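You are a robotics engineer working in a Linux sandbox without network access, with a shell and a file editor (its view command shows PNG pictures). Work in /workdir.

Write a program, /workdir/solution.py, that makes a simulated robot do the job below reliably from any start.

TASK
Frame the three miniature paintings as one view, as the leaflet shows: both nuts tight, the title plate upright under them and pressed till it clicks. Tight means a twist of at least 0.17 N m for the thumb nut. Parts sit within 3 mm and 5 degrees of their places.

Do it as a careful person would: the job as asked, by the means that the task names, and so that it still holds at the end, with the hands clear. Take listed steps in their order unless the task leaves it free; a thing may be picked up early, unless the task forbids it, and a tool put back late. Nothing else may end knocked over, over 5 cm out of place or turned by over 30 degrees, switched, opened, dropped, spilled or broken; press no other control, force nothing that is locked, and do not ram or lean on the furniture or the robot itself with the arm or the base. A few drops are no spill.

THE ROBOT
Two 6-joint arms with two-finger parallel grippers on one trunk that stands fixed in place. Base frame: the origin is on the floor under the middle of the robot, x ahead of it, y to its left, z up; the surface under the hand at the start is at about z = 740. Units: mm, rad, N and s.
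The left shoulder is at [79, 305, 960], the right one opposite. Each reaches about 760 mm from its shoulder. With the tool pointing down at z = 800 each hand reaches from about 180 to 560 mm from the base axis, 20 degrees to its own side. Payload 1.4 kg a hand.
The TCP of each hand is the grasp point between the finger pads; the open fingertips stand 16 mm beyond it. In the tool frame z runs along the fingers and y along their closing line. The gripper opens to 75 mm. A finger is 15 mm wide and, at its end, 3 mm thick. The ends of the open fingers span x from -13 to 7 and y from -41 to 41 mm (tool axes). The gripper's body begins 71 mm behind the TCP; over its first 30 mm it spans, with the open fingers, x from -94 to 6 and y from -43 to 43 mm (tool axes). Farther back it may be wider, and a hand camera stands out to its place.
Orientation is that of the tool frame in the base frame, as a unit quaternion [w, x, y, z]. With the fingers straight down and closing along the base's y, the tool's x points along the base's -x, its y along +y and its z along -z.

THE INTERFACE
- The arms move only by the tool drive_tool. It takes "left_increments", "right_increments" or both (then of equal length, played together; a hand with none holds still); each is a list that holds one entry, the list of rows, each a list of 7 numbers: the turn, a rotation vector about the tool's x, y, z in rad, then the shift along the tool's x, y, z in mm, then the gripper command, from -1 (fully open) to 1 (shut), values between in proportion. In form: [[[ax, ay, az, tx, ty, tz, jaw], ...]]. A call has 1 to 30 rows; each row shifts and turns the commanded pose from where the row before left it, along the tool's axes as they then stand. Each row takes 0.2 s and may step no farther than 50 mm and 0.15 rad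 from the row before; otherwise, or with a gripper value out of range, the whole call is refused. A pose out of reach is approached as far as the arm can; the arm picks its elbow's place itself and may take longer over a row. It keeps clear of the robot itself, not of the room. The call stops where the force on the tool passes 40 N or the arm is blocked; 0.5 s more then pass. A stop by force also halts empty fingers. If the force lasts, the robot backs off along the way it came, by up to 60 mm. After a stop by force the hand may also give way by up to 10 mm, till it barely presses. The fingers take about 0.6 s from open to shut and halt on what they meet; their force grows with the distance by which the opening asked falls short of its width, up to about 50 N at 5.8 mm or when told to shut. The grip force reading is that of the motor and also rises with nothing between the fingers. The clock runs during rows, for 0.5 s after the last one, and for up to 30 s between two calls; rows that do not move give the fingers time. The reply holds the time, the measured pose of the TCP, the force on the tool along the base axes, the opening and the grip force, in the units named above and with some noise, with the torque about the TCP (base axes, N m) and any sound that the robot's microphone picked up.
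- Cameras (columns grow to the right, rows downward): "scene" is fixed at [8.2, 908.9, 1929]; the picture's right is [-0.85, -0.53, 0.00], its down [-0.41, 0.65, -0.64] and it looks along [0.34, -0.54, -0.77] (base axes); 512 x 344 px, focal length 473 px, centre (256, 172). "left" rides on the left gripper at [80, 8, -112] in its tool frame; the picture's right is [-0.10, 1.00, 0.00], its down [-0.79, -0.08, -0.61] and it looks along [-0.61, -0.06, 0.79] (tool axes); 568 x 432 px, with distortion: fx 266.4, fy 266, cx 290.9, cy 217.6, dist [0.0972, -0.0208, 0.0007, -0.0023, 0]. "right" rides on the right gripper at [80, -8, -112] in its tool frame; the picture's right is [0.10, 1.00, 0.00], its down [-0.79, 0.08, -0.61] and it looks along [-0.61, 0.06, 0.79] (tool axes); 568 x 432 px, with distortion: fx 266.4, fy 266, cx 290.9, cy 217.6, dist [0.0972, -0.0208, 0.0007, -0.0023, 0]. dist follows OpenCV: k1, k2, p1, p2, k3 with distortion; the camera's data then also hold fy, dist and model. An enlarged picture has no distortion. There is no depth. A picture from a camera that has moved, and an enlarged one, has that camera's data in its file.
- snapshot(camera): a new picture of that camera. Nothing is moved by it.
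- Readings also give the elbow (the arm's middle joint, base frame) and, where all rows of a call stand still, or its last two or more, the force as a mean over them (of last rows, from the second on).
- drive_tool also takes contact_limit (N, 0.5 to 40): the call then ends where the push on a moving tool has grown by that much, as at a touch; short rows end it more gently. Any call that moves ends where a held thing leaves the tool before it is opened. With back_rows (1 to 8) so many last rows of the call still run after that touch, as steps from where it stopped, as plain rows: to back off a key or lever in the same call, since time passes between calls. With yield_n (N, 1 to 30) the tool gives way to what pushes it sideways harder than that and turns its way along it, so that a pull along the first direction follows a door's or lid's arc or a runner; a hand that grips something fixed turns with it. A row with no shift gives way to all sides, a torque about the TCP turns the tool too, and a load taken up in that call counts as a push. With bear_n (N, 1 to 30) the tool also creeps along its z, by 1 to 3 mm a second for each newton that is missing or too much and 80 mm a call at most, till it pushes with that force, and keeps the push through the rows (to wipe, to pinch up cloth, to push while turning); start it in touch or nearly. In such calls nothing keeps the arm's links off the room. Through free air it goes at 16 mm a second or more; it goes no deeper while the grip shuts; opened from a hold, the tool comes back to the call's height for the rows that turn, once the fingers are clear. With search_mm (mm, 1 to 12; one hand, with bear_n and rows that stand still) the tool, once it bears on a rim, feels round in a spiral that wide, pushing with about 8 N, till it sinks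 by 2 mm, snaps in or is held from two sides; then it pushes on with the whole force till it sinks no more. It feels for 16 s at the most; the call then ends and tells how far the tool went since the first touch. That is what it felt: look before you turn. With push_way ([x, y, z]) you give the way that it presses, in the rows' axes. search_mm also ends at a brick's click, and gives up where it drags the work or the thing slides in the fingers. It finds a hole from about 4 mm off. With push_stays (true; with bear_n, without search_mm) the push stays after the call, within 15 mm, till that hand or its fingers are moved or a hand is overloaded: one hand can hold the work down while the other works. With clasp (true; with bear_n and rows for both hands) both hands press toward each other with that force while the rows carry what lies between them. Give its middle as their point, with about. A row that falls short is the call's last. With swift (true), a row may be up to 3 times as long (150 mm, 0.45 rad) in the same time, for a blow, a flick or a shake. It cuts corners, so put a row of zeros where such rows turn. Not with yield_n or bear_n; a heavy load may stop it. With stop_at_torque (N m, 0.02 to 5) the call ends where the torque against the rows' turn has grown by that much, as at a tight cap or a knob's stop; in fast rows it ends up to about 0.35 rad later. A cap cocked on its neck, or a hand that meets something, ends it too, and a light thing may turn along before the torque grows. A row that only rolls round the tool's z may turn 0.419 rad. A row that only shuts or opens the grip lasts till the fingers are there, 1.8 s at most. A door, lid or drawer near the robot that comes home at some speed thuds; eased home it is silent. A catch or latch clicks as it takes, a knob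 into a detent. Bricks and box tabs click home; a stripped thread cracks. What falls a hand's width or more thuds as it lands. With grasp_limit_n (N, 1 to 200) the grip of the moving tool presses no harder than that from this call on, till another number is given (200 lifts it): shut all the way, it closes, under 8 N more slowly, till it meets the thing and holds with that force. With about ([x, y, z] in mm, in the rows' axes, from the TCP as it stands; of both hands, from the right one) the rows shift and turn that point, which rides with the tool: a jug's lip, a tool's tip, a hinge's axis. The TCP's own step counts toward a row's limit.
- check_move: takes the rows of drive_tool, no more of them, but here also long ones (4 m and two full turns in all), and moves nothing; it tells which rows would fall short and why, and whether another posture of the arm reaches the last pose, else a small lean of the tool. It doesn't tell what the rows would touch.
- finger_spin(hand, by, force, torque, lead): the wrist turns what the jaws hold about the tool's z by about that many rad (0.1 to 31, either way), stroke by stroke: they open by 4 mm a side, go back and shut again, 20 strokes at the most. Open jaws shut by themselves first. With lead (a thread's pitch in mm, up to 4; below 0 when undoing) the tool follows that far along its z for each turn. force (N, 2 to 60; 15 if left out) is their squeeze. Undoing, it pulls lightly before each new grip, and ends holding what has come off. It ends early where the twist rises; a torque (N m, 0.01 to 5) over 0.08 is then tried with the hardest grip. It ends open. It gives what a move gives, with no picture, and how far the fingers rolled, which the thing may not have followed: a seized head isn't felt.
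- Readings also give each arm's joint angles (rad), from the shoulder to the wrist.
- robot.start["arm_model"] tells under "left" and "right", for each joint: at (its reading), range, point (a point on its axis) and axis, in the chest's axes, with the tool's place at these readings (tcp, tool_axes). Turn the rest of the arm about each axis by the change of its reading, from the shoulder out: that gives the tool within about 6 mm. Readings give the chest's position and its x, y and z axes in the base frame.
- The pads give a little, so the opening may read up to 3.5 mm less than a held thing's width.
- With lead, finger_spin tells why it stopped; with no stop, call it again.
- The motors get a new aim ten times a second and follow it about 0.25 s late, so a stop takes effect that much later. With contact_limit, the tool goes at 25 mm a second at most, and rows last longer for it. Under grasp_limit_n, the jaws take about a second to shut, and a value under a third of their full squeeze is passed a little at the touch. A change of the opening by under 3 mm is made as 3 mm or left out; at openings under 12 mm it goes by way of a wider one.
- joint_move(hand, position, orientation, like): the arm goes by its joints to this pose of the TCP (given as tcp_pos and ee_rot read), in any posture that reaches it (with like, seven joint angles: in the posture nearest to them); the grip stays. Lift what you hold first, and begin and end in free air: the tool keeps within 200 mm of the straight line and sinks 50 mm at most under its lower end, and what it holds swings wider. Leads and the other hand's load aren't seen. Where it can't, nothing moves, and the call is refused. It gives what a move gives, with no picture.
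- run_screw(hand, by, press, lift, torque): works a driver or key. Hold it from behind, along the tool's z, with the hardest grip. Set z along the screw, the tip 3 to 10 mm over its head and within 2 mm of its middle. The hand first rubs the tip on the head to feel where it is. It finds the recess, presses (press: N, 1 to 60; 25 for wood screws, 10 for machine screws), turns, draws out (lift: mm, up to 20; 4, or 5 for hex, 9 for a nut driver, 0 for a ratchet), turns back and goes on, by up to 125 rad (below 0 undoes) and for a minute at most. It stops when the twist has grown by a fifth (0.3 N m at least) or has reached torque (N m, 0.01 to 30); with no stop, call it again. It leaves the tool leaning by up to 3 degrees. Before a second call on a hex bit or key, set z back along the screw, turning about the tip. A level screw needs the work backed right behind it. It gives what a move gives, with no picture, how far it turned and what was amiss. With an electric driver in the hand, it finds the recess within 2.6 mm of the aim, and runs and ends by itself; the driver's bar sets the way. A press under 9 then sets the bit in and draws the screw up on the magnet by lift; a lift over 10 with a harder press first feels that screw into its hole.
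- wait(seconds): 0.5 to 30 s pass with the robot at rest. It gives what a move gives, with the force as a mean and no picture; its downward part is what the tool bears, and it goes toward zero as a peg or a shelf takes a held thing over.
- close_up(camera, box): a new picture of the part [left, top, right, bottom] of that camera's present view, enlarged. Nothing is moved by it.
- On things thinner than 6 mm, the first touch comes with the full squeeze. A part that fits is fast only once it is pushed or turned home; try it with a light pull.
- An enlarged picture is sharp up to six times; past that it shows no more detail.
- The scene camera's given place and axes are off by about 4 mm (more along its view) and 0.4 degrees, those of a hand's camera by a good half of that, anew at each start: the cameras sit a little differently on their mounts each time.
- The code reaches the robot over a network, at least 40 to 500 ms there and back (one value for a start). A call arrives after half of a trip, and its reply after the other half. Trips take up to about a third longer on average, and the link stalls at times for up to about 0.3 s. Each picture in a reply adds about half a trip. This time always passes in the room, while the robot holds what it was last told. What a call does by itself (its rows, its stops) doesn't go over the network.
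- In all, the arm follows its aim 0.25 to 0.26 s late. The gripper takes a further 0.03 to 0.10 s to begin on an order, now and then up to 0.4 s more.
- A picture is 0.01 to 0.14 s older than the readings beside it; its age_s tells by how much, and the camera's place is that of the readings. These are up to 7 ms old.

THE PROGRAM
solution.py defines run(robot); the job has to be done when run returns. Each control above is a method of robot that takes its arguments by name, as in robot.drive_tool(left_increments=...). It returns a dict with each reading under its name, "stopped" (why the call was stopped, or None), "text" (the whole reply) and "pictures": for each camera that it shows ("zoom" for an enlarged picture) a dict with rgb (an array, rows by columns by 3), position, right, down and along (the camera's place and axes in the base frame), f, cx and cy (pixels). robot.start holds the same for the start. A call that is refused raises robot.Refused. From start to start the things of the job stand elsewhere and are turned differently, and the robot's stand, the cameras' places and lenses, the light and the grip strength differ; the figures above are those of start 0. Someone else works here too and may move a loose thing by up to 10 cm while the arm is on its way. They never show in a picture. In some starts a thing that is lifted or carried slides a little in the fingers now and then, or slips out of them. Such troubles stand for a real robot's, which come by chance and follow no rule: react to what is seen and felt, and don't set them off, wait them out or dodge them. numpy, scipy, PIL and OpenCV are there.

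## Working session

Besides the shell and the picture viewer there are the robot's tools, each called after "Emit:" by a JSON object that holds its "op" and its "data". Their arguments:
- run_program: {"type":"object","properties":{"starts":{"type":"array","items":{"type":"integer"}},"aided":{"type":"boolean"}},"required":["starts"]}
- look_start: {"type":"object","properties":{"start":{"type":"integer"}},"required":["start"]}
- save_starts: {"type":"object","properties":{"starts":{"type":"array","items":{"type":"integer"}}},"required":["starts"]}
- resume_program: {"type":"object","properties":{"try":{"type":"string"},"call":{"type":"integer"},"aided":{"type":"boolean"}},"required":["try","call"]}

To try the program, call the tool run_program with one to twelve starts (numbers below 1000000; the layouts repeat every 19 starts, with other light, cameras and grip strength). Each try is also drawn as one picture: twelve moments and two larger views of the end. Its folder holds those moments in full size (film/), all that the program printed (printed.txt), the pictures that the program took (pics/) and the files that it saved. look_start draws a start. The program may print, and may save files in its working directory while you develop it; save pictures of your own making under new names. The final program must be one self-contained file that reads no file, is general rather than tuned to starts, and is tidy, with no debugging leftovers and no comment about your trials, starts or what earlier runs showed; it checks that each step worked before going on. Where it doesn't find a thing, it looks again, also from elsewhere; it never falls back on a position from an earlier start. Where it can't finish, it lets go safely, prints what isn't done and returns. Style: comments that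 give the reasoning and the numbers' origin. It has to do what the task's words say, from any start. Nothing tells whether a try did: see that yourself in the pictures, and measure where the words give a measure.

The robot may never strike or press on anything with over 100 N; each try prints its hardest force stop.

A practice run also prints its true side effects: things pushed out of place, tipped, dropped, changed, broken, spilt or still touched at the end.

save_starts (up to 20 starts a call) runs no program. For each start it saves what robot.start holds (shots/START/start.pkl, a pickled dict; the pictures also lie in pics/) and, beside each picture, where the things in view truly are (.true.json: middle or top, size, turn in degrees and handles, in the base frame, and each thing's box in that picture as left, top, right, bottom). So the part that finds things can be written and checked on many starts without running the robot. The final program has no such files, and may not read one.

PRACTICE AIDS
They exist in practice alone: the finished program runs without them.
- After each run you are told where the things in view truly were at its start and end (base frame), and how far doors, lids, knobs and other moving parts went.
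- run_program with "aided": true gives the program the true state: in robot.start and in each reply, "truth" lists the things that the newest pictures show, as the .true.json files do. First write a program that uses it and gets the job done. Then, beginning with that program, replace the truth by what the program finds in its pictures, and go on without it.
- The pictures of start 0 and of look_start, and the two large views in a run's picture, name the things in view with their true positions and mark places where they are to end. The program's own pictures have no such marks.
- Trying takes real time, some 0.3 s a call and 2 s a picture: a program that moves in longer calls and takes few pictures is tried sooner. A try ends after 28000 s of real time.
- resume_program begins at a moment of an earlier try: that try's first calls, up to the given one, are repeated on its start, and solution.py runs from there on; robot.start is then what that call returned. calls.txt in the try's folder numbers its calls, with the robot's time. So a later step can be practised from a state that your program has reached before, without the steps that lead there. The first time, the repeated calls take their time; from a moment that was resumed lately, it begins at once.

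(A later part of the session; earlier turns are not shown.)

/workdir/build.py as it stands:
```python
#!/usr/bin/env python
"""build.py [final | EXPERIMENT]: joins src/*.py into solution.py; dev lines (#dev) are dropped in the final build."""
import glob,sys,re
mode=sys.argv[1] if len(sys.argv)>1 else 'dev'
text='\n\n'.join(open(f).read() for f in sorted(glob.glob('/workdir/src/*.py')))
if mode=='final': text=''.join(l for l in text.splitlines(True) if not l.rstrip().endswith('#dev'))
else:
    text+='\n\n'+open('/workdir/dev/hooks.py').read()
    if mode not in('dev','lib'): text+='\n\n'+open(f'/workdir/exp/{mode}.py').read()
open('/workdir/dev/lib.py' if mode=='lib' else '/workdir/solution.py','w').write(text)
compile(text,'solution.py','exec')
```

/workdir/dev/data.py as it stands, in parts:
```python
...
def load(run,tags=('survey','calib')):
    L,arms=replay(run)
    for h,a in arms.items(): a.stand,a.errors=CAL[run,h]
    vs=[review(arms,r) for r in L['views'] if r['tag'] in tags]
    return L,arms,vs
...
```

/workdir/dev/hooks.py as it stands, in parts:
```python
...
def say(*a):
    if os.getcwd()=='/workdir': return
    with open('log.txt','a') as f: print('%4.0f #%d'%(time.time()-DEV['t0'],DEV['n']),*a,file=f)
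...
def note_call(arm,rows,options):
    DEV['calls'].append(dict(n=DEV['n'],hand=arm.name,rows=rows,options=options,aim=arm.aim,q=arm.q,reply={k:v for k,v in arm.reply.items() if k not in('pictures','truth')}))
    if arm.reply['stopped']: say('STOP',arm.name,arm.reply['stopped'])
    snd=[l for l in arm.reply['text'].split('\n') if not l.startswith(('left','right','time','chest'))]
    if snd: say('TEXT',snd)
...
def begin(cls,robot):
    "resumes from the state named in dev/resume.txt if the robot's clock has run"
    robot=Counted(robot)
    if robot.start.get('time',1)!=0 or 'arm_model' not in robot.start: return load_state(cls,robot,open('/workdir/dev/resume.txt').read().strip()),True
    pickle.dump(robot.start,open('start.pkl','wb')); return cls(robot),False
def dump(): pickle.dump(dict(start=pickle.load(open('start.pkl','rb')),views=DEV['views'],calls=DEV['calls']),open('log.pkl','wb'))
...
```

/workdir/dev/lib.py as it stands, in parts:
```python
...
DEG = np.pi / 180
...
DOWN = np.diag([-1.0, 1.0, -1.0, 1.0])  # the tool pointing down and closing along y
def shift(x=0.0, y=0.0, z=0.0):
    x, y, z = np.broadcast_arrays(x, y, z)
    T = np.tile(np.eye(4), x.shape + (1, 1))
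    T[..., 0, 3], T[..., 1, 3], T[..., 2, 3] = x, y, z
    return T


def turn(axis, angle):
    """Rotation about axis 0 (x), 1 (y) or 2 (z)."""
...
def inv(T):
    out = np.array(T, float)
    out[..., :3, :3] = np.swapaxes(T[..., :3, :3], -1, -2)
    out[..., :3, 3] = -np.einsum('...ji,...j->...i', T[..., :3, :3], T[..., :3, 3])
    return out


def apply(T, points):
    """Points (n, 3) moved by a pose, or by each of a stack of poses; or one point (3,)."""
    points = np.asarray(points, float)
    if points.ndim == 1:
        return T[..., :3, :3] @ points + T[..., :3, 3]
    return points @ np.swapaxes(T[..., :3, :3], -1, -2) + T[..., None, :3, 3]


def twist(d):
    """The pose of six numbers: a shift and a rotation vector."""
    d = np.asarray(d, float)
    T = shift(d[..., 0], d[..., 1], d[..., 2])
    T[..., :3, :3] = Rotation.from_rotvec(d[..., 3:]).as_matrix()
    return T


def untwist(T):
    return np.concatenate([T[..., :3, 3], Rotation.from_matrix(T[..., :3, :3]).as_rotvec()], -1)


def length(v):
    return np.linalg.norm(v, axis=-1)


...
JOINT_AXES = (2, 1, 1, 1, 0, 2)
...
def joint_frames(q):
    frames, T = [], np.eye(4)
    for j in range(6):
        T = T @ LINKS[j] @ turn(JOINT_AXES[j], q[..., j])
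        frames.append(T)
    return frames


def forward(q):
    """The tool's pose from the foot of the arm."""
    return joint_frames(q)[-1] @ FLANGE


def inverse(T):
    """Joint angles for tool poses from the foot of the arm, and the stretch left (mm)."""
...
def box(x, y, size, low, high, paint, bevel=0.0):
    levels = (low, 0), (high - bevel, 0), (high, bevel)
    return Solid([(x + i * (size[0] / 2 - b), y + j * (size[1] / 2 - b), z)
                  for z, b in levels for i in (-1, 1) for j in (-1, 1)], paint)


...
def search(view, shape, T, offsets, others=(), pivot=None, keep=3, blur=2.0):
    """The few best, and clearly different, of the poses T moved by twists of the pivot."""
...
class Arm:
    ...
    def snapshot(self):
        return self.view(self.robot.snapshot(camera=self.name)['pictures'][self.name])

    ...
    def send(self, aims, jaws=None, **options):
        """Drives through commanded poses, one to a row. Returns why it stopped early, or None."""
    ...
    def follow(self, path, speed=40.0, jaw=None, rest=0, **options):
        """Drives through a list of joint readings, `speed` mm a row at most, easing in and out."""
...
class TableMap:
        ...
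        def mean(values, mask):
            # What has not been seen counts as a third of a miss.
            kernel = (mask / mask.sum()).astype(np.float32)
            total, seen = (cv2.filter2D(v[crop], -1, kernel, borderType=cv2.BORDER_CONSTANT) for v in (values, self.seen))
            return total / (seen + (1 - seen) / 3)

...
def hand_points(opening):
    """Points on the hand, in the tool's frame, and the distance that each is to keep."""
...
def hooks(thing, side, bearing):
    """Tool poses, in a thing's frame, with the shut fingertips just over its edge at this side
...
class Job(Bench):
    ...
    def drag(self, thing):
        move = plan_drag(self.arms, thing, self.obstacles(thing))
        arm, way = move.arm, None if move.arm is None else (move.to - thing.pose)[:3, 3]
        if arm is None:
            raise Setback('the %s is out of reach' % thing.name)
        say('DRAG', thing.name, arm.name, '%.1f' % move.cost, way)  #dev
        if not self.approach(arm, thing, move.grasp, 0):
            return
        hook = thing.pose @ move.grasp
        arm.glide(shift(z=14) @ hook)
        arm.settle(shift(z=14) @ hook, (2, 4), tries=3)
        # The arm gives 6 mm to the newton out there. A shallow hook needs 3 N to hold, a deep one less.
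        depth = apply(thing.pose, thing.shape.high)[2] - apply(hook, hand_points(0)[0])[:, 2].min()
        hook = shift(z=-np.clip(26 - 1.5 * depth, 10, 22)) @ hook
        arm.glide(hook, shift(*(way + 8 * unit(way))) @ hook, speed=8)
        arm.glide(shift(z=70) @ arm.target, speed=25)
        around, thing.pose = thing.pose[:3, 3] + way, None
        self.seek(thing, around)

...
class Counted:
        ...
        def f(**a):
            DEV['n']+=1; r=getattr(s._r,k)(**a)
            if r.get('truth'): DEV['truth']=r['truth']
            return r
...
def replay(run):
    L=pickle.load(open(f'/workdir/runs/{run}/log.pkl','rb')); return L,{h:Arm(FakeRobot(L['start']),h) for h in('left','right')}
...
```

```bash
cd /workdir && cat > /tmp/k1.py <<'E'
from lib import *
import glob
R=[]
for run in sorted(os.path.basename(os.path.dirname(p)) for p in glob.glob('runs/01[1-5]*/log.pkl')):
    try: L,arms=replay(run)
    except Exception as e: print(run,e); continue
    for c in L['calls']:
        a=arms[c['hand']];h=c['hand'];r=c['reply']
        if 'out of reach' in r['text']: print(run,c['n'],[l for l in r['text'].split('\n') if 'out of reach' in l][0][50:160]); continue
        if r['stopped']: continue
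        qc=inverse(inv(a.foot)@c['aim'])[0];q=c['q']
        fr=joint_frames(q);T=forward(q)
        J=np.array([np.r_[np.cross(f[:3,JOINT_AXES[j]],T[:3,3]-f[:3,3])/1000,f[:3,JOINT_AXES[j]]] for j,f in enumerate(fr)])
        tau=J@np.r_[r[h+'_force'],r[h+'_moment']]
        if length((c['aim']-a.foot@T)[:3,3])>6: print(run,c['n'],(qc-q)/DEG,-tau,r[h+'_force'],(c['aim']-a.foot@T)[:3,3])
E
./py /tmp/k1.py | cut -c1-200 | head -70
```

```text
013_start1 45 [ 0.16  0.4   0.29 -0.22  0.2  -0.13] [-0.02  0.87  0.13 -0.05 -0.1   0.01] [-3.2, 0.4, 2.0] [-1.58  2.86 -5.99]
013_start1 50 [-0.02  0.11  1.23 -0.62  0.02  0.02] [ 0.21  0.49 -0.09 -0.15 -0.04 -0.03] [-3.1, 0.0, 1.5] [-4.01  0.41 -8.36]
013_start1 51 [-0.08  0.32  0.93 -0.19  0.02  0.02] [-0.45  0.9   0.48  0.19 -0.12 -0.  ] [-0.5, 0.7, 1.5] [ -4.59  -0.21 -10.08]
013_start1 52 [-0.08  0.71  0.73  0.31  0.02  0.02] [ 0.03  0.94  0.49  0.18 -0.05  0.03] [-0.6, 0.0, 1.6] [ -6.25   0.04 -14.91]
013_start1 54 [-0.21 -0.23  0.97  0.61 -0.04  0.38] [0.09 0.3  1.69 0.9  0.31 0.18] [9.3, -1.0, -2.2] [-5.87 -1.61 -6.47]
013_start2 47 [-0.08  0.14  0.94 -0.79  0.07  0.13] [-0.45  0.4   0.29  0.13 -0.1   0.01] [0.6, 0.5, 0.5] [-2.69 -0.02 -6.01]
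013_start2 50 [-0.12  0.42  0.29 -0.41  0.11  0.14] [-0.45  0.72  0.35  0.16 -0.17  0.04] [-0.7, 0.8, 1.3] [-2.01 -0.65 -5.79]
013_start2 51 [-0.12  0.53  0.35 -0.01  0.12  0.14] [-1.09  0.77  0.1   0.07 -0.41  0.03] [-3.2, 2.3, 2.0] [-3.37 -0.27 -9.07]
013_start2 52 [-0.12  0.65  0.5   0.06  0.12  0.14] [ 0.18  0.55  0.06  0.01 -0.08  0.03] [-2.5, 0.3, 1.5] [ -4.49   0.05 -11.96]
013_start2 53 [-0.13  0.83  0.42  0.31  0.12  0.14] [-0.61  0.85  0.18  0.1  -0.29  0.02] [-3.2, 1.6, 2.1] [ -5.24   0.25 -14.44]
013_start2 72 [ 0.05  0.4   0.54 -0.44 -0.04 -0.37] [0.37 1.01 0.54 0.15 0.01 0.05] [-0.3, -0.6, 1.8] [-2.34  0.35 -6.61]
013_start2 74 [-0.12 -0.04  0.82  0.66 -0.84 -0.11] [-0.19  0.96  1.05  0.64 -0.06  0.13] [2.3, 0.5, 0.7] [-5.83 -3.54 -7.03]
013_start2 75 [-0.14 -0.    0.78  0.83 -0.76  0.05] [0.27 0.09 2.03 1.45 0.46 0.36] [10.3, 0.0, -2.9] [-6.72 -3.12 -7.46]
013_start2 78 [ 0.08 -0.58 -0.44  0.49 -0.04 -0.06] [-0.14 -0.54 -0.41 -0.17  0.02 -0.02] [-0.3, 0.3, -0.9] [2.3  0.24 7.31]
013_start5 50 [-0.    0.74 -0.63  0.78 -0.09  0.12] [-0.32  0.65  0.15  0.02 -0.16 -0.01] [-1.8, 0.3, 1.5] [-1.7  -0.32 -6.83]
013_start5 52 [ 0.12  0.25 -0.25  1.89 -0.01  0.18] [-0.72  0.88  0.03  0.   -0.26  0.01] [-3.4, 0.9, 2.3] [-4.6   1.36 -7.61]
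014_start1 48 [ 0.08  0.9   0.    0.16  0.11 -0.17] [-0.27  0.1  -0.44 -0.29 -0.04  0.08] [-3.9, 0.7, 1.3] [ -3.43   1.54 -11.59]
014_start1 49 [ 0.08  1.24  0.46  0.85  0.11 -0.17] [ 0.2   1.16  0.49  0.22  0.07 -0.02] [-2.0, -0.1, 2.2] [ -8.19   1.84 -21.77]
014_start1 51 [-0.35  0.35  0.41  2.24  0.27 -0.24] [-0.1   0.8   0.98  0.42 -0.01 -0.08] [3.3, -0.1, 0.3] [ -8.64  -2.75 -15.4 ]
014_start1 52 [-0.31  0.14  0.88  2.06  0.22 -0.36] [-0.39  0.6   0.81  0.31 -0.07 -0.06] [2.7, 0.4, 0.2] [-10.16  -1.95 -15.27]
014_start1 53 [-0.37  0.54  0.36  2.53  0.03 -0.06] [-0.65  1.25  1.19  0.4  -0.19  0.06] [2.7, 0.9, 1.8] [-10.2   -2.5  -16.87]
014_start2 48 [ 0.15  0.63 -0.06  0.32 -0.34 -0.06] [-0.06  0.4   0.45  0.22 -0.05  0.04] [2.6, -0.6, -0.1] [-2.27  1.48 -8.61]
014_start2 49 [ 0.03  0.77  0.57  0.7  -0.45  0.05] [-0.04  1.16  0.58  0.24  0.01 -0.01] [-1.9, 0.5, 2.2] [ -6.11   0.49 -16.96]
014_start2 51 [-0.08  0.18  0.95  2.18 -0.25  0.42] [-0.4  -0.03  0.47  0.1  -0.09 -0.01] [3.9, -0.4, -1.1] [ -9.14   0.49 -18.01]
014_start2 52 [-0.14  0.35  0.82  2.45 -0.29  0.44] [-0.48  1.43  1.18  0.52 -0.13  0.13] [2.1, 0.2, 1.7] [-10.2    0.13 -19.37]
014_start2 53 [ 0.    0.33  0.94  3.23 -0.56  0.6 ] [-0.11  0.43  0.76  0.18 -0.06  0.07] [2.5, -0.6, 0.0] [-12.37   2.05 -21.77]
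014_start2 62 [ 0.06  1.07 -0.62  0.46 -0.24 -0.  ] [-0.28  0.86  0.2   0.01  0.01  0.03] [-2.0, 0.2, 2.0] [-2.13 -0.43 -9.07]
014_start2 63 [ 0.06  1.41 -0.35  1.28 -0.35 -0.12] [ 0.24  1.35  0.38  0.08  0.2  -0.01] [-2.7, -0.7, 3.0] [ -7.07  -1.65 -17.37]
014_start2 65 [-0.01  0.75  0.44  2.07 -0.1  -0.4 ] [-0.49  1.45  1.54  0.75 -0.22 -0.12] [4.1, 1.2, 1.0] [-10.61  -2.39 -18.07]
014_start2 66 [-0.03  0.68  0.69  2.47  0.04 -0.55] [-0.    1.12  1.53  0.73 -0.13 -0.15] [5.3, 0.6, 0.2] [-12.68  -2.54 -20.31]
014_start2 67 [-0.14  0.74  0.51  2.48 -0.07 -0.69] [-0.94  1.12  1.31  0.61 -0.3  -0.11] [3.3, 1.8, 0.7] [-12.15  -3.92 -19.55]
014_start4 48 [ 0.   -0.12  2.07  2.18  0.24 -0.21] [0.41 0.41 0.25 0.1  0.12 0.02] [-0.7, -0.3, 0.7] [ -8.77   3.38 -24.02]
014_start4 49 [ 0.01  2.46 -1.94  4.58  0.18 -0.5 ] [ 0.4   1.59  1.05  0.55  0.09 -0.13] [0.1, -0.6, 2.0] [-11.38   4.01 -33.55]
014_start4 51 [ 0.02  0.47  0.49  2.73  0.05 -0.39] [ 0.09 -0.13  0.67  0.12  0.06 -0.01] [6.6, -2.0, -1.9] [ -8.11   2.86 -20.33]
014_start4 52 [ 0.04  0.32  0.77  2.98  0.03 -0.51] [ 0.3   1.49  1.74  0.63  0.06 -0.13] [5.1, -2.0, 0.8] [ -9.65   3.48 -21.15]
014_start4 53 [ 0.09  0.31  1.16  2.93 -0.01 -0.65] [-0.08  0.26  0.83  0.15 -0.   -0.05] [3.3, -0.8, -0.6] [-12.1    4.55 -21.9 ]
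014_start5 47 [ 0.11  0.51 -0.02  0.28 -0.35 -0.03] [-0.14  1.39  0.55  0.27 -0.16  0.  ] [-2.6, 0.0, 2.8] [-2.22  0.39 -7.14]
014_start5 48 [ 0.11  0.71  0.7   0.62 -0.35 -0.03] [-0.04  1.83  0.87  0.38 -0.14  0.06] [-2.0, -0.1, 3.4] [ -6.78   0.38 -16.21]
014_start5 50 [ 0.01  0.14  1.28  1.78 -0.26  0.19] [0.23 0.83 1.08 0.43 0.17 0.04] [4.7, -0.1, -0.1] [ -9.82  -0.6  -17.8 ]
014_start5 51 [ 0.02  0.01  1.33  2.4  -0.28  0.24] [-0.69  1.21  1.13  0.48 -0.08  0.09] [2.9, 1.2, 1.0] [-11.06  -0.54 -18.73]
014_start5 52 [-0.03  0.36  0.82  2.38 -0.2   0.47] [0.34 1.13 1.29 0.52 0.17 0.09] [3.7, -0.3, 0.6] [-10.35  -0.9  -18.73]
015_start1 49 [-0.03 -0.79 -0.03  0.19 -0.09  0.12] [ 0.05 -0.    0.57  0.6   0.04 -0.  ] [2.3, -0.9, -0.8] [ 1.04 -0.96  6.11]
015_start1 52 [-0.17  0.89 -0.24 -0.16  0.36  0.46] [ 0.33  0.28 -0.5  -0.66  0.13  0.09] [-1.8, 1.7, 1.9] [-0.77  0.34 -6.03]
015_start1 72 [ 0.01  1.11 -0.1  -0.84 -0.06  0.27] [ 0.42  0.69  0.07 -0.35  0.22  0.04] [-0.5, -1.2, 2.1] [ 0.66  0.2  -8.51]
015_start1 74 [ 0.01  1.   -0.16 -0.27 -0.06  0.09] [ 0.07  0.42 -0.02 -0.28  0.03  0.  ] [-0.7, -0.6, 1.4] [-0.97 -0.67 -7.25]
015_start1 102 [ 0.09  0.74  0.58 -1.22  0.36 -0.33] [-0.05  0.86  0.15 -0.37  0.1  -0.01] [-0.9, -0.3, 2.7] [-1.71  1.27 -8.22]
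015_start1 104 [ 0.09  0.74  0.58 -0.82  0.25 -0.33] [ 0.21  0.62  0.05 -0.31  0.26 -0.01] [-0.6, -0.8, 2.0] [-3.09  0.26 -8.03]
015_start1 128 [ 0.02  1.03  0.54 -1.85  0.27 -0.27] [-0.17  1.2  -0.12 -0.66 -0.15 -0.04] [-2.8, 0.1, 4.3] [ 0.84  0.93 -8.88]
015_start1 145 [-0.01  1.25  0.73 -2.04  0.19 -0.16] [ 0.13  1.23 -0.18 -0.69 -0.04 -0.08] [-3.1, -0.7, 4.4] [ -0.44   0.46 -11.17]
015_start1 147 [ 0.11 -0.76 -0.16  0.18  0.07 -0.15] [-0.32 -0.66 -0.46 -0.08 -0.01 -0.06] [-0.4, 0.6, -1.5] [2.61 1.05 6.02]
015_start1 171 [-0.11  1.39  0.01 -1.18  0.21  0.14] [-0.04  1.64  0.42 -0.4  -0.17 -0.02] [-1.6, -0.1, 4.9] [ 0.2  -0.19 -9.54]
015_start1 173 [-0.18 -0.72 -0.27  0.41  0.21  0.16] [ 0.14 -1.15 -0.76 -0.1   0.26 -0.1 ] [-0.6, -0.6, -2.7] [ 2.31 -0.63  6.32]
015_start1 178 [-0.19  1.19  0.74 -1.94 -0.07 -0.  ] [-0.41  1.21 -0.9  -1.36 -0.19 -0.24] [-5.6, 0.0, 5.7] [ -0.5   -1.67 -11.1 ]
015_start1 180 [-0.09 -0.93  0.18 -0.    0.04 -0.05] [ 0.02 -0.44 -0.07  0.16  0.06  0.  ] [0.6, 0.0, -1.4] [ 1.82 -0.51  5.91]
015_start1 189 [ 0.    1.16  0.26 -1.47  0.07 -0.08] [-0.25  0.88 -0.17 -0.52 -0.14 -0.06] [-2.4, 0.3, 3.2] [ 0.59  0.22 -8.97]
015_start1 191 [-0.12 -0.61 -0.24  0.17  0.06 -0.07] [ 0.43 -0.7   1.06  1.26  0.29  0.23] [5.3, -0.1, -4.1] [ 2.89 -0.65  5.33]
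015_start15 62 [ 0.11  0.88  0.52 -1.29  0.19 -0.08] [-0.58  1.72  0.82 -0.1  -0.15  0.  ] [-0.7, 1.0, 4.1] [-1.17  1.05 -8.83]
015_start15 64 [ 0.11  0.88  0.52 -0.61  0.19 -0.08] [ 0.2   1.48  1.07  0.24  0.08 -0.04] [1.4, 0.1, 3.0] [-3.89 -0.1  -8.75]
015_start15 96 [-0.02  0.97  0.54 -0.84  0.59  0.1 ] [ 0.31  1.4   0.45 -0.29  0.09 -0.01] [-0.9, -0.9, 3.8] [-3.41  0.86 -9.04]
015_start15 98 [-0.02  0.97  0.59 -1.64  0.25 -0.07] [0.05 2.08 1.24 0.18 0.02 0.09] [0.4, 0.1, 4.5] [-0.06  0.57 -9.51]
015_start15 107 [-0.03 -0.37 -0.57  0.25  0.19 -0.03] [-0.   -0.99 -1.07 -0.65  0.02 -0.03] [-1.4, -2.4, -1.2] [1.21 2.33 6.44]
015_start6 48 arm can: row 2 (row 2: the arm would meet the robot's body; short by 6.0 mm and 0.0 rad)
015_start6 49 arm can: row 1 (row 1: the arm would meet the robot's body; short by 16.0 mm and 0.017 rad)
015_start6 50 arm can: row 1 (row 1: the arm would meet the robot's body; short by 5.0 mm and 0.017 rad)
015_start6 51 [ 0.21  3.88  2.67 -4.4  -1.17  0.83] [ 0.02  0.35  0.18 -0.03  0.03 -0.03] [0.1, 0.0, 0.9] [ -4.24 -11.71 -38.44]
015_start6 52 [ 0.24  3.88  2.67 -4.4  -1.05  0.76] [-0.2   0.32  0.65  0.44 -0.11  0.11] [0.5, 1.9, 0.0] [ -4.66 -11.41 -38.45]
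015_start6 53 [ 0.35  3.65  2.96 -4.68 -1.17  0.76] [-0.06 -0.03 -0.5  -0.45 -0.03 -0.08] [-1.1, -1.6, 0.7] [ -5.04 -10.96 -37.86]
```

```bash
cd /workdir && python3 - <<'E'
import re
s=open('dev/hooks.py').read()
s=s.replace("if not l.startswith(('left','right','time','chest'))]","if not l.startswith(('left_','right_','time','chest','left joints allow','right joints allow'))]")
open('dev/hooks.py','w').write(s)
E
cat > exp/dither.py <<'E'
def run(robot):
    b,resumed=begin(Job,robot); rng=np.random.default_rng(0)
    arm=b.arms[1]; robot=arm.robot; out=[]; probes=[]
    ik=lambda T: inverse(inv(arm.foot)@T)[0]
    def sendq(qs): arm.send(arm.foot@forward(np.array(qs)))
    # self-collision probes, from a pose in front of the shelf
    home=shift(400,-150,880)@DOWN
    arm.follow([ik(home)],rest=1)
    for i in range(90):
        y=rng.uniform(-420,150); z=rng.uniform(755,900); lean=rng.uniform(-30,40)*DEG; roll=rng.uniform(-100,100)*DEG
        bearing=np.arctan2(y+300,250)
        R=turn(2,bearing)@turn(1,-lean)@turn(2,roll)@DOWN
        A=shift(420,y,z)@R; B=shift(120,y,z)@R
        aims=np.array([A@twist(k*untwist(inv(A)@B)) for k in np.linspace(0,1,26)])
        st=untwist(inv(np.concatenate([[arm.aim],aims[:-1]]))@aims)
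        rows=np.c_[st[:,3:],st[:,:3],np.full(len(st),rng.choice([-1,0,1.]))]
        try: r=robot.check_move(right_increments=[rows.tolist()]); probes.append((aims,rows[0,-1],r['text']))
        except robot.Refused as e: say('refused',e)
    pickle.dump(probes,open('probes.pkl','wb'))
    A=np.array([.5,.7,-.7,1,1,1])*DEG
    for P in (shift(480,-200,830)@turn(1,-.1)@turn(2,1.3)@DOWN, shift(480,-20,830)@turn(2,.5)@turn(1,-.4)@DOWN):
        arm.follow([ik(P)],rest=1)
        for rep in range(8):
            for S in range(6):
                T=shift(*rng.uniform(-3,3,3))@P; q=ik(T)
                if S==0: sendq([q])
                if S==1: sendq([q+A*k for k in(1.5,-1.2,.9,-.6,.35,-.15,0)])
                if S==2: sendq([q+A*k for k in(1,1,-.8,-.8,.6,.6,-.4,-.4,.25,.25,-.1,-.1,0)])
                if S==3: sendq([ik(shift(z=z)@T) for z in(14,14,14,0)])
                if S==4: sendq([ik(shift(z=z)@T) for z in(14,14,12,10,8,6,4,2,0)])
                if S==5: sendq([q+A*k for k in (1.6,1.6,1.6,0)])
                out.append((S,q,arm.q.copy()))
    pickle.dump(out,open('dither.pkl','wb')); dump()
E
./build.py dither
```

```text
(no output)
```

Emit:
{"op": "run_program", "data": {"starts": [1,6], "aided": true}}

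```text
start 1: the program ran to its end; ended at 190 s after 189 calls; force stops 0; side effects: none; picture: runs/016_start1/film.png
truly, at the start (base frame, mm): miniature painting middle [496.0, 177.0, 748.0], turned 128.0 degrees; miniature painting middle [329.0, -387.0, 748.0], turned -122.0 degrees; miniature painting middle [286.0, 35.0, 748.0], turned 93.0 degrees; marked long frame rail middle [636.0, -600.0, 750.0], turned 165.0 degrees; long frame rail middle [581.0, 272.0, 750.0], turned 92.0 degrees; short frame rail middle [784.0, 187.0, 750.0], turned 116.0 degrees; short frame rail middle [702.0, -459.0, 750.0], turned -129.0 degrees; thumb nut middle [462.0, 382.0, 747.0], turned -116.0 degrees; thumb nut middle [563.0, 66.0, 747.0], turned -12.0 degrees; title plate middle [511.0, -467.0, 755.0], turned -85.0 degrees; backing board middle [480.0, -150.0, 767.0], turned -90.0 degrees; plate rest middle [511.0, -467.0, 748.0], turned -85.0 degrees; leaflet middle [786.0, -147.0, 873.0], turned -93.0 degrees
truly, at the end (base frame, mm): miniature painting middle [496.0, 177.0, 748.0], turned 128.0 degrees; miniature painting middle [329.0, -387.0, 748.0], turned -122.0 degrees; miniature painting middle [286.0, 35.0, 748.0], turned 93.0 degrees; marked long frame rail middle [636.0, -600.0, 750.0], turned 165.0 degrees; long frame rail middle [581.0, 272.0, 750.0], turned 92.0 degrees; short frame rail middle [784.0, 187.0, 750.0], turned 116.0 degrees; short frame rail middle [702.0, -459.0, 750.0], turned -129.0 degrees; thumb nut middle [462.0, 382.0, 747.0], turned -116.0 degrees; thumb nut middle [563.0, 66.0, 747.0], turned -12.0 degrees; title plate middle [511.0, -467.0, 755.0], turned -85.0 degrees; backing board middle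 [480.0, -150.0, 767.0], turned -90.0 degrees; leaflet middle [786.0, -147.0, 873.0], turned -93.0 degrees; plate rest middle [511.0, -467.0, 748.0], turned -85.0 degrees

start 6: the program ran to its end; ended at 245 s after 189 calls; force stops 0; side effects: none; picture: runs/016_start6/film.png
truly, at the start (base frame, mm): miniature painting middle [297.0, 70.0, 748.0], turned 145.0 degrees; miniature painting middle [250.0, -362.0, 748.0], turned 68.0 degrees; miniature painting middle [612.0, 150.0, 748.0], turned 4.0 degrees; marked long frame rail middle [528.0, -493.0, 750.0], turned 87.0 degrees; long frame rail middle [694.0, 397.0, 750.0], turned -99.0 degrees; short frame rail middle [577.0, 326.0, 750.0], turned -80.0 degrees; short frame rail middle [617.0, -408.0, 750.0], turned -108.0 degrees; thumb nut middle [299.0, 359.0, 747.0], turned -127.0 degrees; thumb nut middle [339.0, 239.0, 747.0], turned -166.0 degrees; title plate middle [469.0, -352.0, 755.0], turned -94.0 degrees; backing board middle [480.0, -50.0, 767.0], turned -90.0 degrees; plate rest middle [469.0, -352.0, 748.0], turned -94.0 degrees
truly, at the end (base frame, mm): miniature painting middle [297.0, 70.0, 748.0], turned 145.0 degrees; miniature painting middle [250.0, -362.0, 748.0], turned 68.0 degrees; miniature painting middle [612.0, 150.0, 748.0], turned 4.0 degrees; marked long frame rail middle [528.0, -493.0, 750.0], turned 87.0 degrees; long frame rail middle [694.0, 397.0, 750.0], turned -99.0 degrees; short frame rail middle [577.0, 326.0, 750.0], turned -80.0 degrees; short frame rail middle [617.0, -408.0, 750.0], turned -108.0 degrees; thumb nut middle [299.0, 359.0, 747.0], turned -127.0 degrees; thumb nut middle [339.0, 239.0, 747.0], turned -166.0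 degrees; title plate middle [469.0, -352.0, 755.0], turned -94.0 degrees; backing board middle [480.0, -50.0, 767.0], turned -90.0 degrees; leaflet middle [795.0, -51.0, 873.0], turned -100.0 degrees; plate rest middle [469.0, -352.0, 748.0], turned -94.0 degrees
```

```bash
cd /workdir && cat > /tmp/k2.py <<'E'
from lib import *
for run in ['016_start1','016_start6']:
    out=pickle.load(open(f'runs/{run}/dither.pkl','rb'))
    for S in range(6):
        for half in (out[:48],out[48:]):
            e=np.array([q1-q for s,q,q1 in half if s==S])/DEG
            d=np.array([(forward(q1)-forward(q))[:3,3] for s,q,q1 in half if s==S])
            print(run,S,'mean',e.mean(0),'sd',e.std(0,ddof=1),'tool',d.mean(0),d.std(0,ddof=1))
P=pickle.load(open('runs/016_start1/probes.pkl','rb'))
for a,j,t in P[:4]: print(t[:700]);print()
E
./py /tmp/k2.py; cat runs/016_start1/log.txt | head -5
```

```text
016_start1 0 mean [-0.06 -0.13  0.47 -0.16  0.12  0.21] sd [0.1  0.34 0.24 0.18 0.11 0.22] tool [-1.46 -0.76 -1.03] [0.95 0.74 1.88]
016_start1 0 mean [-0.06 -0.75  1.13 -0.33  0.16  0.24] sd [0.13 0.28 0.24 0.23 0.17 0.17] tool [-2.47 -1.97  0.82] [0.76 1.18 2.26]
016_start1 1 mean [-0.07 -0.26  0.34 -0.04  0.02  0.14] sd [0.14 0.21 0.37 0.22 0.13 0.07] tool [-0.92 -0.87  0.44] [1.01 1.22 0.74]
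016_start1 1 mean [-0.15 -0.87  1.3  -0.42  0.06  0.12] sd [0.1  0.18 0.31 0.24 0.17 0.07] tool [-2.11 -2.93  1.1 ] [0.57 0.66 0.89]
016_start1 2 mean [-0.09 -0.3   0.42 -0.18 -0.    0.19] sd [0.09 0.17 0.33 0.28 0.08 0.14] tool [-0.61 -1.05  0.47] [0.51 0.71 0.74]
016_start1 2 mean [-0.2  -0.9   1.23 -0.38  0.13  0.19] sd [0.09 0.17 0.41 0.29 0.1  0.09] tool [-1.78 -3.    1.61] [0.78 1.06 1.03]
016_start1 3 mean [-0.12 -0.69  0.21 -0.04  0.03  0.13] sd [0.12 0.25 0.37 0.28 0.1  0.15] tool [ 0.75 -0.69  4.08] [0.59 0.89 0.36]
016_start1 3 mean [-0.12 -1.24  0.99 -0.26  0.07  0.11] sd [0.09 0.17 0.21 0.22 0.11 0.13] tool [-0.78 -1.63  5.62] [0.75 0.91 1.04]
016_start1 4 mean [-0.14 -0.66  0.28 -0.   -0.01  0.12] sd [0.12 0.22 0.38 0.2  0.11 0.16] tool [ 0.19 -1.11  3.54] [0.7  0.92 0.38]
016_start1 4 mean [-0.19 -1.21  1.18 -0.23  0.11  0.17] sd [0.09 0.26 0.32 0.24 0.11 0.12] tool [-1.48 -2.79  4.39] [0.8  0.74 1.07]
016_start1 5 mean [ 0.04 -0.01  0.57 -0.23  0.15  0.34] sd [0.14 0.16 0.27 0.16 0.16 0.17] tool [-2.13 -0.12 -2.37] [0.36 1.1  0.26]
016_start1 5 mean [ 0.05 -0.47  1.43 -0.41  0.19  0.34] sd [0.09 0.24 0.45 0.29 0.11 0.09] tool [-4.65 -2.26 -2.93] [1.24 1.13 0.74]
016_start6 0 mean [-0.13 -0.08  0.33 -0.04  0.26  0.2 ] sd [0.11 0.36 0.35 0.18 0.14 0.34] tool [-1.3  -0.77 -0.91] [0.82 0.86 1.88]
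016_start6 0 mean [-0.16 -0.77  1.29 -0.34  0.23  0.21] sd [0.09 0.3  0.21 0.31 0.2  0.11] tool [-2.71 -2.94  0.24] [0.75 1.04 1.93]
016_start6 1 mean [-0.12 -0.26  0.36  0.01  0.09  0.18] sd [0.08 0.23 0.32 0.26 0.09 0.08] tool [-1.17 -1.17  0.33] [0.36 0.69 0.97]
016_start6 1 mean [-0.21 -0.79  1.31 -0.48  0.17  0.2 ] sd [0.04 0.23 0.26 0.1  0.15 0.09] tool [-2.02 -3.14  0.35] [0.96 0.6  0.84]
016_start6 2 mean [-0.13 -0.3   0.28  0.02  0.04  0.05] sd [0.05 0.12 0.25 0.23 0.12 0.14] tool [-0.71 -1.17  1.02] [0.68 0.4  1.17]
016_start6 2 mean [-0.18 -0.74  1.3  -0.5   0.08  0.2 ] sd [0.05 0.17 0.24 0.2  0.15 0.05] tool [-1.94 -3.14  0.07] [0.75 0.68 1.16]
016_start6 3 mean [-0.11 -0.64  0.09  0.    0.06  0.03] sd [0.11 0.23 0.42 0.28 0.12 0.12] tool [ 1.02 -0.36  4.2 ] [0.98 0.97 1.15]
016_start6 3 mean [-0.16 -1.2   1.03 -0.36  0.03  0.1 ] sd [0.12 0.27 0.33 0.27 0.12 0.1 ] tool [-0.43 -1.99  5.16] [0.84 0.94 1.03]
016_start6 4 mean [-0.19 -0.56  0.21  0.06  0.04  0.08] sd [0.07 0.17 0.32 0.24 0.1  0.13] tool [ 0.22 -1.33  3.17] [0.4  0.77 0.36]
016_start6 4 mean [-0.17 -1.24  1.25 -0.29  0.06  0.18] sd [0.13 0.25 0.3  0.22 0.11 0.07] tool [-1.57 -2.81  4.32] [0.56 0.98 0.95]
016_start6 5 mean [ 0.01  0.07  0.34 -0.09  0.26  0.24] sd [0.09 0.19 0.31 0.23 0.14 0.19] tool [-1.72  0.17 -2.07] [0.41 0.84 0.63]
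016_start6 5 mean [-0.02 -0.56  1.4  -0.37  0.32  0.33] sd [0.1  0.21 0.28 0.26 0.15 0.14] tool [-4.35 -2.32 -2.11] [0.6  0.66 1.3 ]
right hand would fall short: row 1, 2, 3, 4, 20, 21, 22, 23, 24, 25, 26 (row 1: joint 4 at its end (1 is at the shoulder); short by 35.0 mm and 0.262 rad; no clear posture reaches the last pose from here)

right hand would fall short: row 19, 20, 21, 22, 23, 24, 25, 26 (row 19: the arm would meet the robot's body; short by 10.0 mm and 0.0 rad; no clear posture reaches the last pose from here)

right hand would fall short: row 1, 2, 3, 4, 5, 6, 7, 8, 9, 10, 11, 12, 13, 14, 15, 16, 17, 18, 19, 20, 21, 22, 23, 24, 25, 26 (row 1: joint 4 at its end (1 is at the shoulder); short by 188.0 mm and 1.641 rad; no clear posture reaches the last pose from here)

right hand would fall short: row 16, 17, 18, 19, 20, 21, 22, 23, 24, 25, 26 (row 16: the arm would meet the robot's body; short by 9.0 mm and 0.0 rad; no clear posture reaches the last pose from here)
cat: runs/016_start1/log.txt: No such file or directory
```

```bash
cd /workdir && cat > /tmp/k3.py <<'E'
from lib import *
import re
P=pickle.load(open('runs/016_start1/probes.pkl','rb'))
hit=[];free=[]
for a,j,t in P:
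    m=re.search(r"\(row (\d+): ([^;]*); short by ([\d.]+) mm",t)
    if not m: free.append((a[-1],j)); continue
    k=int(m[1])
    if 'body' in m[2] and k>1: hit.append((shift(float(m[3]))@a[k-1],j))
    elif k>1: free.append((a[k-2],j))
print(len(hit),len(free))
def mind(T,j,box):
    p,keep=hand_points(37.5*(1-j)); W=apply(T,p)
    lo,hi=np.array([-300,-430,box[1]]),np.array([box[0],430,box[2]])
    out=np.maximum(lo-W,W-hi); d=length(np.maximum(out,0))+np.minimum(out.max(1),0)
    d=d-np.where(keep>20,keep-12,0)
    return d.min(),p[d.argmin()]
for T,j in sorted(hit,key=lambda v:v[0][2,3]):
    d,p=mind(T,j,(135,850,905)); print(T[:3,3],j,'%.0f'%d,p,apply(T,p))
E
./py /tmp/k3.py
```

```text
57 3
[ 198.   -347.38  765.67] 1.0 39 [ 97.  29. -99.] [ 174.49 -429.47  878.63]
[201.     6.49 767.57] 1.0 -20 [ 111.   29. -117.] [ 90.69 -23.88 884.88]
[210.   -94.71 768.61] 0.0 -18 [ 111.  -29. -117.] [116.02 -31.85 887.22]
[ 262.   -211.89  770.3 ] 1.0 39 [ -94.   43. -101.] [ 174.24 -139.83  859.7 ]
[ 221.   -111.4   771.33] 0.0 12 [ 111.  -29. -117.] [147.1  -23.92 888.54]
[291.   125.61 776.57] 1.0 30 [ -94.   43. -101.] [163.49 107.73 842.19]
[ 228.   -228.41  776.79] 1.0 34 [ 111.   29. -117.] [ 168.72 -329.21  891.58]
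[ 287.   -406.31  778.69] -1.0 11 [  78.   29. -143.] [ 146.13 -401.4   865.32]
[249.    -4.1  780.47] -1.0 9 [  78.   29. -143.] [ 143.66 -101.75  862.58]
[284.   143.56 781.53] 0.0 33 [ -94.   43. -101.] [167.88 147.17 867.48]
[218.   -90.35 783.15] -1.0 -19 [ 111.   29. -117.] [ 108.64 -156.18  885.9 ]
[204.    87.46 787.94] 0.0 -25 [ 97. -29. -99.] [ 92.08  85.32 874.66]
[220.    28.65 789.71] 1.0 -23 [ 111.  -29. -117.] [ 78.82  24.88 872.81]
[287.   -48.01 794.71] 1.0 34 [ -94.   43. -101.] [169.   -32.19 876.64]
[204.   -89.21 798.31] 1.0 -26 [ 97.   0. -99.] [ 92.27 -73.43 878.79]
[293.   -92.6  812.16] -1.0 26 [ -94.   43. -101.] [161.   -75.37 868.42]
[ 317.   -324.78  812.36] 1.0 23 [ 111.   29. -117.] [ 157.96 -304.26  846.04]
[ 216.   -390.35  813.66] -1.0 17 [-41.73 -70.7  -45.  ] [ 152.4  -421.95  874.67]
[ 206.   -249.16  816.29] -1.0 33 [  7.  -70.7 -45. ] [ 168.31 -268.42  888.96]
[ 222.   -175.73  816.44] 0.0 -1 [ 97. -29. -99.] [ 120.4  -129.51  903.57]
[ 215.   -358.74  820.55] 0.0 26 [ 97. -29. -99.] [ 154.14 -282.01  922.82]
[235.   -14.8  821.75] -1.0 2 [-92.   70.7 -64. ] [136.82  48.42 884.39]
[257.    77.91 823.48] 1.0 22 [ -94.   43. -101.] [151.71 101.85 919.54]
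[232.   -98.28 825.25] 1.0 -19 [ 97. -29. -99.] [105.24 -81.58 886.11]
[ 242.   -378.81  827.5 ] 1.0 26 [ 111.  -29. -117.] [ 161.14 -261.29  908.13]
[282.   135.17 828.03] -1.0 21 [-92.   70.7 -64. ] [155.92 116.79 864.42]
[ 192.   -136.47  831.75] -1.0 -26 [ 97. -29. -99.] [  79.79 -208.98  878.68]
[ 217.   -268.31  833.15] 1.0 32 [-94.  43. -70.] [ 167.26 -177.2   902.5 ]
[ 222.   -308.79  838.76] 1.0 30 [-94.  43. -70.] [ 164.55 -214.66  897.29]
[ 201.   -367.14  838.92] 1.0 50 [ 97.  29. -99.] [ 142.69 -425.58  953.96]
[ 207.  -409.8  839.1] -1.0 17 [  7.   70.7 -45. ] [ 152.22 -400.23  902.18]
[176.    48.42 839.82] -1.0 25 [  7.   70.7 -64. ] [159.93 114.99 906.56]
[ 227.   -333.36  840.54] -1.0 4 [  7.  -70.7 -64. ] [ 139.41 -336.15  878.8 ]
[ 216.   -105.01  841.12] 0.0 -7 [ 97. -29. -99.] [  86.53 -101.78  898.37]
[ 177.   -236.53  841.17] 0.0 32 [  7.   -25.65  -6.  ] [ 167.48 -260.88  848.9 ]
[214.   100.27 842.96] 1.0 -1 [ 97.  29. -99.] [133.75  -1.89 899.3 ]
[213.   -51.1  844.23] 1.0 5 [-92.    4.6 -64. ] [138.1    1.32 909.21]
[200.   -11.45 848.68] 0.0 20 [  7.   -51.95 -64.  ] [155.26 -58.99 899.49]
[234.   112.25 854.19] 0.0 -10 [-92.    51.95 -64.  ] [117.43 112.9  895.05]
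[ 207.   -370.52  857.72] 1.0 11 [ 97.  29. -99.] [  83.3  -407.63  915.79]
[ 200.   -397.08  858.17] 0.0 16 [  7.    51.95 -64.  ] [ 149.39 -360.86  912.67]
[ 212.   -342.99  859.62] 0.0 29 [  7.   -51.95 -45.  ] [ 163.89 -371.92  899.88]
[ 207.   -347.41  860.29] 1.0 47 [  7.  -33.2 -45. ] [ 181.73 -352.26  910.43]
[ 213.   -396.91  861.14] 1.0 14 [-60. -43. -70.] [ 134.79 -427.28  918.68]
[ 195.   -196.75  864.19] -1.0 9 [  7.   70.7 -45. ] [ 143.55 -147.41  908.82]
[ 203.   -410.88  864.9 ] 1.0 31 [  7.   33.2 -45. ] [ 166.35 -399.62  906.21]
[ 177.   -236.3   870.51] 1.0 31 [ 7.2  -2.85 16.  ] [ 165.76 -238.33  856.9 ]
[ 172.   -104.17  872.41] 0.0 22 [  7.   -51.95 -45.  ] [ 155.9  -159.59  910.38]
[ 162.   -116.67  872.92] 1.0 -19 [ 97. -29. -99.] [  36.13 -180.21  885.92]
[ 199.   -145.68  872.96] 0.0 9 [  7.    51.95 -45.  ] [ 142.16 -132.69  910.02]
[ 204.   -184.65  873.63] 0.0 -1 [-66.1   51.95 -45.  ] [ 119.6  -152.64  904.38]
[ 202.   -153.93  874.48] 1.0 17 [-66.1  33.2 -45. ] [148.69 -99.62 915.78]
[ 183.   -382.8   876.07] 1.0 26 [  7.  -33.2 -45. ] [ 154.7  -397.89  922.41]
[ 269.   -327.34  878.55] 1.0 15 [ 97. -29. -99.] [ 135.58 -303.7   919.68]
[ 156.   -143.07  883.98] 1.0 0 [  7.    -3.58 -31.  ] [ 135.27 -155.86  904.7 ]
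[174.   -25.98 887.38] 1.0 13 [  7.  -33.2 -45. ] [146.3  -68.43 912.  ]
[ 153.   -231.96  891.83] 0.0 1 [ 7.2 21.6 16. ] [ 135.62 -214.64  878.7 ]
```

```bash
cd /workdir && cat > exp/probe.py <<'E'
def run(robot):
    print(list(robot.start.keys()))
    L=pickle.load(open('/workdir/runs/015_start6/log.pkl','rb'))
    aim=[c for c in L['calls'] if c['n']==47][0]['aim']
    def chk(aims,j=-.65):
        st=untwist(inv(np.concatenate([[aim],aims[:-1]]))@aims)
        rows=np.c_[st[:,3:],st[:,:3],np.full(len(st),j)]
        return robot.check_move(right_increments=[rows.tolist()])['text']
    for d in np.vstack([np.eye(3),-np.eye(3)]):
        say(d,chk(np.array([shift(*(d*k*3))@aim for k in range(1,31)]))[-170:])
    for x in (10,20,40,60):
        say(x,chk(np.array([shift(x,0,-k*3)@aim for k in range(0,30)]))[-170:])
    for y in (-20,-60,-120,20,60):
        say('y',y,chk(np.array([shift(0,y,-k*3)@aim for k in range(0,30)]))[-170:])
    for j in (-1,1): say('jaw',j,chk(np.array([shift(0,0,-k*3)@aim for k in range(0,30)]),j)[-170:])
    for ax in range(3):
        for s in (-1,1): say('turn',ax,s,chk(np.array([aim@turn(ax,s*k*DEG) for k in range(1,31)]))[-170:])
    for cam in ('scene','left'): robot.snapshot(camera=cam)
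E
./build.py probe
```

```text
(no output)
```

Emit:
{"op": "resume_program", "data": {"try": "015_start6", "call": 47, "aided": true}}

```text
start 6: the program ran to its end; ended at 119 s after 25 calls; force stops 0; side effects: none; picture: runs/017_start6/film.png
truly, at the start (base frame, mm): miniature painting middle [297.0, 70.0, 748.0], turned 145.0 degrees; miniature painting middle [250.0, -362.0, 748.0], turned 68.0 degrees; miniature painting middle [612.0, 150.0, 748.0], turned 4.0 degrees; marked long frame rail middle [528.0, -493.0, 750.0], turned 87.0 degrees; long frame rail middle [694.0, 397.0, 750.0], turned -99.0 degrees; short frame rail middle [577.0, 326.0, 750.0], turned -80.0 degrees; short frame rail middle [617.0, -408.0, 750.0], turned -108.0 degrees; thumb nut middle [299.0, 359.0, 747.0], turned -127.0 degrees; thumb nut middle [339.0, 239.0, 747.0], turned -166.0 degrees; title plate middle [469.0, -352.0, 755.0], turned -94.0 degrees; backing board middle [480.0, -50.0, 767.0], turned -90.0 degrees; plate rest middle [469.0, -352.0, 748.0], turned -94.0 degrees
truly, at the end (base frame, mm): miniature painting middle [297.0, 70.0, 748.0], turned 145.0 degrees; miniature painting middle [250.0, -362.0, 748.0], turned 68.0 degrees; miniature painting middle [612.0, 150.0, 748.0], turned 4.0 degrees; marked long frame rail middle [528.0, -493.0, 750.0], turned 87.0 degrees; long frame rail middle [694.0, 397.0, 750.0], turned -99.0 degrees; short frame rail middle [577.0, 326.0, 750.0], turned -80.0 degrees; short frame rail middle [617.0, -408.0, 750.0], turned -108.0 degrees; thumb nut middle [299.0, 359.0, 747.0], turned -127.0 degrees; thumb nut middle [339.0, 239.0, 747.0], turned -166.0 degrees; title plate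 middle [469.0, -352.0, 755.0], turned -94.0 degrees; backing board middle [480.0, -50.0, 767.0], turned -90.0 degrees
['stopped', 'text', 'time', 'left_tcp_pos', 'left_ee_rot', 'left_force', 'left_moment', 'left_opening', 'left_gripper_force', 'left_joint angles', 'left_elbow', 'right_tcp_pos', 'right_ee_rot', 'right_force', 'right_moment', 'right_opening', 'right_gripper_force', 'right_joint angles', 'right_elbow', "right joints allow a turn about the tool's z of", 'chest position', 'chest axes', 'truth', 'pictures', 'arm_model']
```

```bash
cd /workdir && cat runs/017_start6/log.txt; ls runs/017_start6 runs/017_start6/pics; head -3 runs/017_start6/calls.txt
```

```text
 137 #0 [1. 0. 0.] every row is in reach
 138 #0 [0. 1. 0.] right hand would fall short: row 5 (row 5: the arm would meet the robot's body; short by 3.0 mm and 0.0 rad; another posture of the arm reaches the last pose)
 138 #0 [0. 0. 1.] every row is in reach
 140 #0 [-1. -0. -0.] bot's body; short by 3.0 mm and 0.0 rad; no clear posture reaches the last pose from here; it does with the tool turned by [-0.07, 0.506, -0.122] rad about the base axes)
 140 #0 [-0. -1. -0.] every row is in reach
 142 #0 [-0. -0. -1.] 11, 15, 17, 18, 19, 20, 22, 23, 24, 26, 27, 28 (row 2: the arm would meet the robot's body; short by 3.0 mm and 0.0 rad; another posture of the arm reaches the last pose)
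 142 #0 10 every row is in reach
 143 #0 20 every row is in reach
 144 #0 40 every row is in reach
 144 #0 60 every row is in reach
 146 #0 y -20 11, 15, 17, 18, 19, 20, 22, 23, 24, 26, 27, 28 (row 2: the arm would meet the robot's body; short by 3.0 mm and 0.0 rad; another posture of the arm reaches the last pose)
 148 #0 y -60 9, 20, 21, 22, 23, 24, 25, 26, 27, 28, 29, 30 (row 1: the arm would meet the robot's body; short by 14.0 mm and 0.0 rad; another posture of the arm reaches the last pose)
 149 #0 y -120 9, 20, 21, 22, 23, 24, 25, 26, 27, 28, 29, 30 (row 1: the arm would meet the robot's body; short by 71.0 mm and 0.0 rad; another posture of the arm reaches the last pose)
 151 #0 y 20 11, 15, 17, 18, 19, 20, 22, 23, 24, 26, 27, 28 (row 3: the arm would meet the robot's body; short by 3.0 mm and 0.0 rad; another posture of the arm reaches the last pose)
 152 #0 y 60 19, 20, 21, 22, 23, 24, 25, 26, 27, 28, 29, 30 (row 3: the arm would meet the robot's body; short by 6.0 mm and 0.0 rad; another posture of the arm reaches the last pose)
 154 #0 jaw -1 11, 15, 17, 18, 19, 20, 22, 23, 24, 26, 27, 28 (row 3: the arm would meet the robot's body; short by 3.0 mm and 0.0 rad; another posture of the arm reaches the last pose)
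 156 #0 jaw 1 11, 15, 17, 18, 19, 20, 22, 23, 24, 26, 27, 28 (row 3: the arm would meet the robot's body; short by 3.0 mm and 0.0 rad; another posture of the arm reaches the last pose)
 157 #0 turn 0 -1 every row is in reach
 158 #0 turn 0 1 every row is in reach
 159 #0 turn 1 -1 every row is in reach
 159 #0 turn 1 1 every row is in reach
 161 #0 turn 2 -1 every row is in reach
 162 #0 turn 2 1 every row is in reach
runs/017_start6:
calls.txt
film
film.png
log.txt
pics
printed.txt
solution.py

runs/017_start6/pics:
087_scene.json
087_scene.png
088_left.json
088_left.png
1 3.4 s drive_tool
2 6.8 s drive_tool
3 7.1 s snapshot
```

```bash
cd /workdir && cat > exp/dither.py <<'E'
def run(robot):
    b,resumed=begin(Job,robot); rng=np.random.default_rng(0)
    arm=b.arms[1]; robot=arm.robot; out=[]
    ik=lambda T: inverse(inv(arm.foot)@T)[0]
    def sendq(qs): arm.send(arm.foot@forward(np.array(qs)))
    for P in (shift(480,-200,830)@turn(1,-.1)@turn(2,1.3)@DOWN, shift(480,-20,830)@turn(2,.5)@turn(1,-.4)@DOWN):
        arm.follow([ik(P)],rest=1)
        for rep in range(3):
            for S,(A,n) in enumerate([((.4,.3,1.2,.5,.9,.9),5),((.6,.6,1.8,.8,1.3,1.3),4),((0,0,0,0,0,0),4)]):
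                A=np.array(A)*DEG
                T=shift(*rng.uniform(-3,3,3))@P; bias=np.zeros(6); E=[]
                d=np.sign(ik(T)-ik(shift(z=10)@T))
                for trial in range(3):
                    T=shift(*rng.uniform(-1,1,3))@T; q=ik(T); pre=ik(shift(z=12)@T)-d*A
                    sendq([pre+bias]*2+list(np.linspace(pre,q,n+1)[1:]+bias))
                    E.append(untwist(forward(arm.q)@inv(forward(q)))[3:].tolist()+(forward(arm.q)-forward(q))[:3,3].tolist()); e=q-arm.q
                    if trial<2: bias=bias+e
                for zs in ((2,4,6),(10,14,18,22)):
                    qs=[ik(shift(z=-z)@T) for z in zs]; sendq([q+bias for q in qs]); q=qs[-1]
                    E.append(untwist(forward(arm.q)@inv(forward(q)))[3:].tolist()+(forward(arm.q)-forward(q))[:3,3].tolist())
                out.append((S,np.array(E)))
    pickle.dump(out,open('dither.pkl','wb')); dump()
E
./build.py dither
```

```text
(no output)
```

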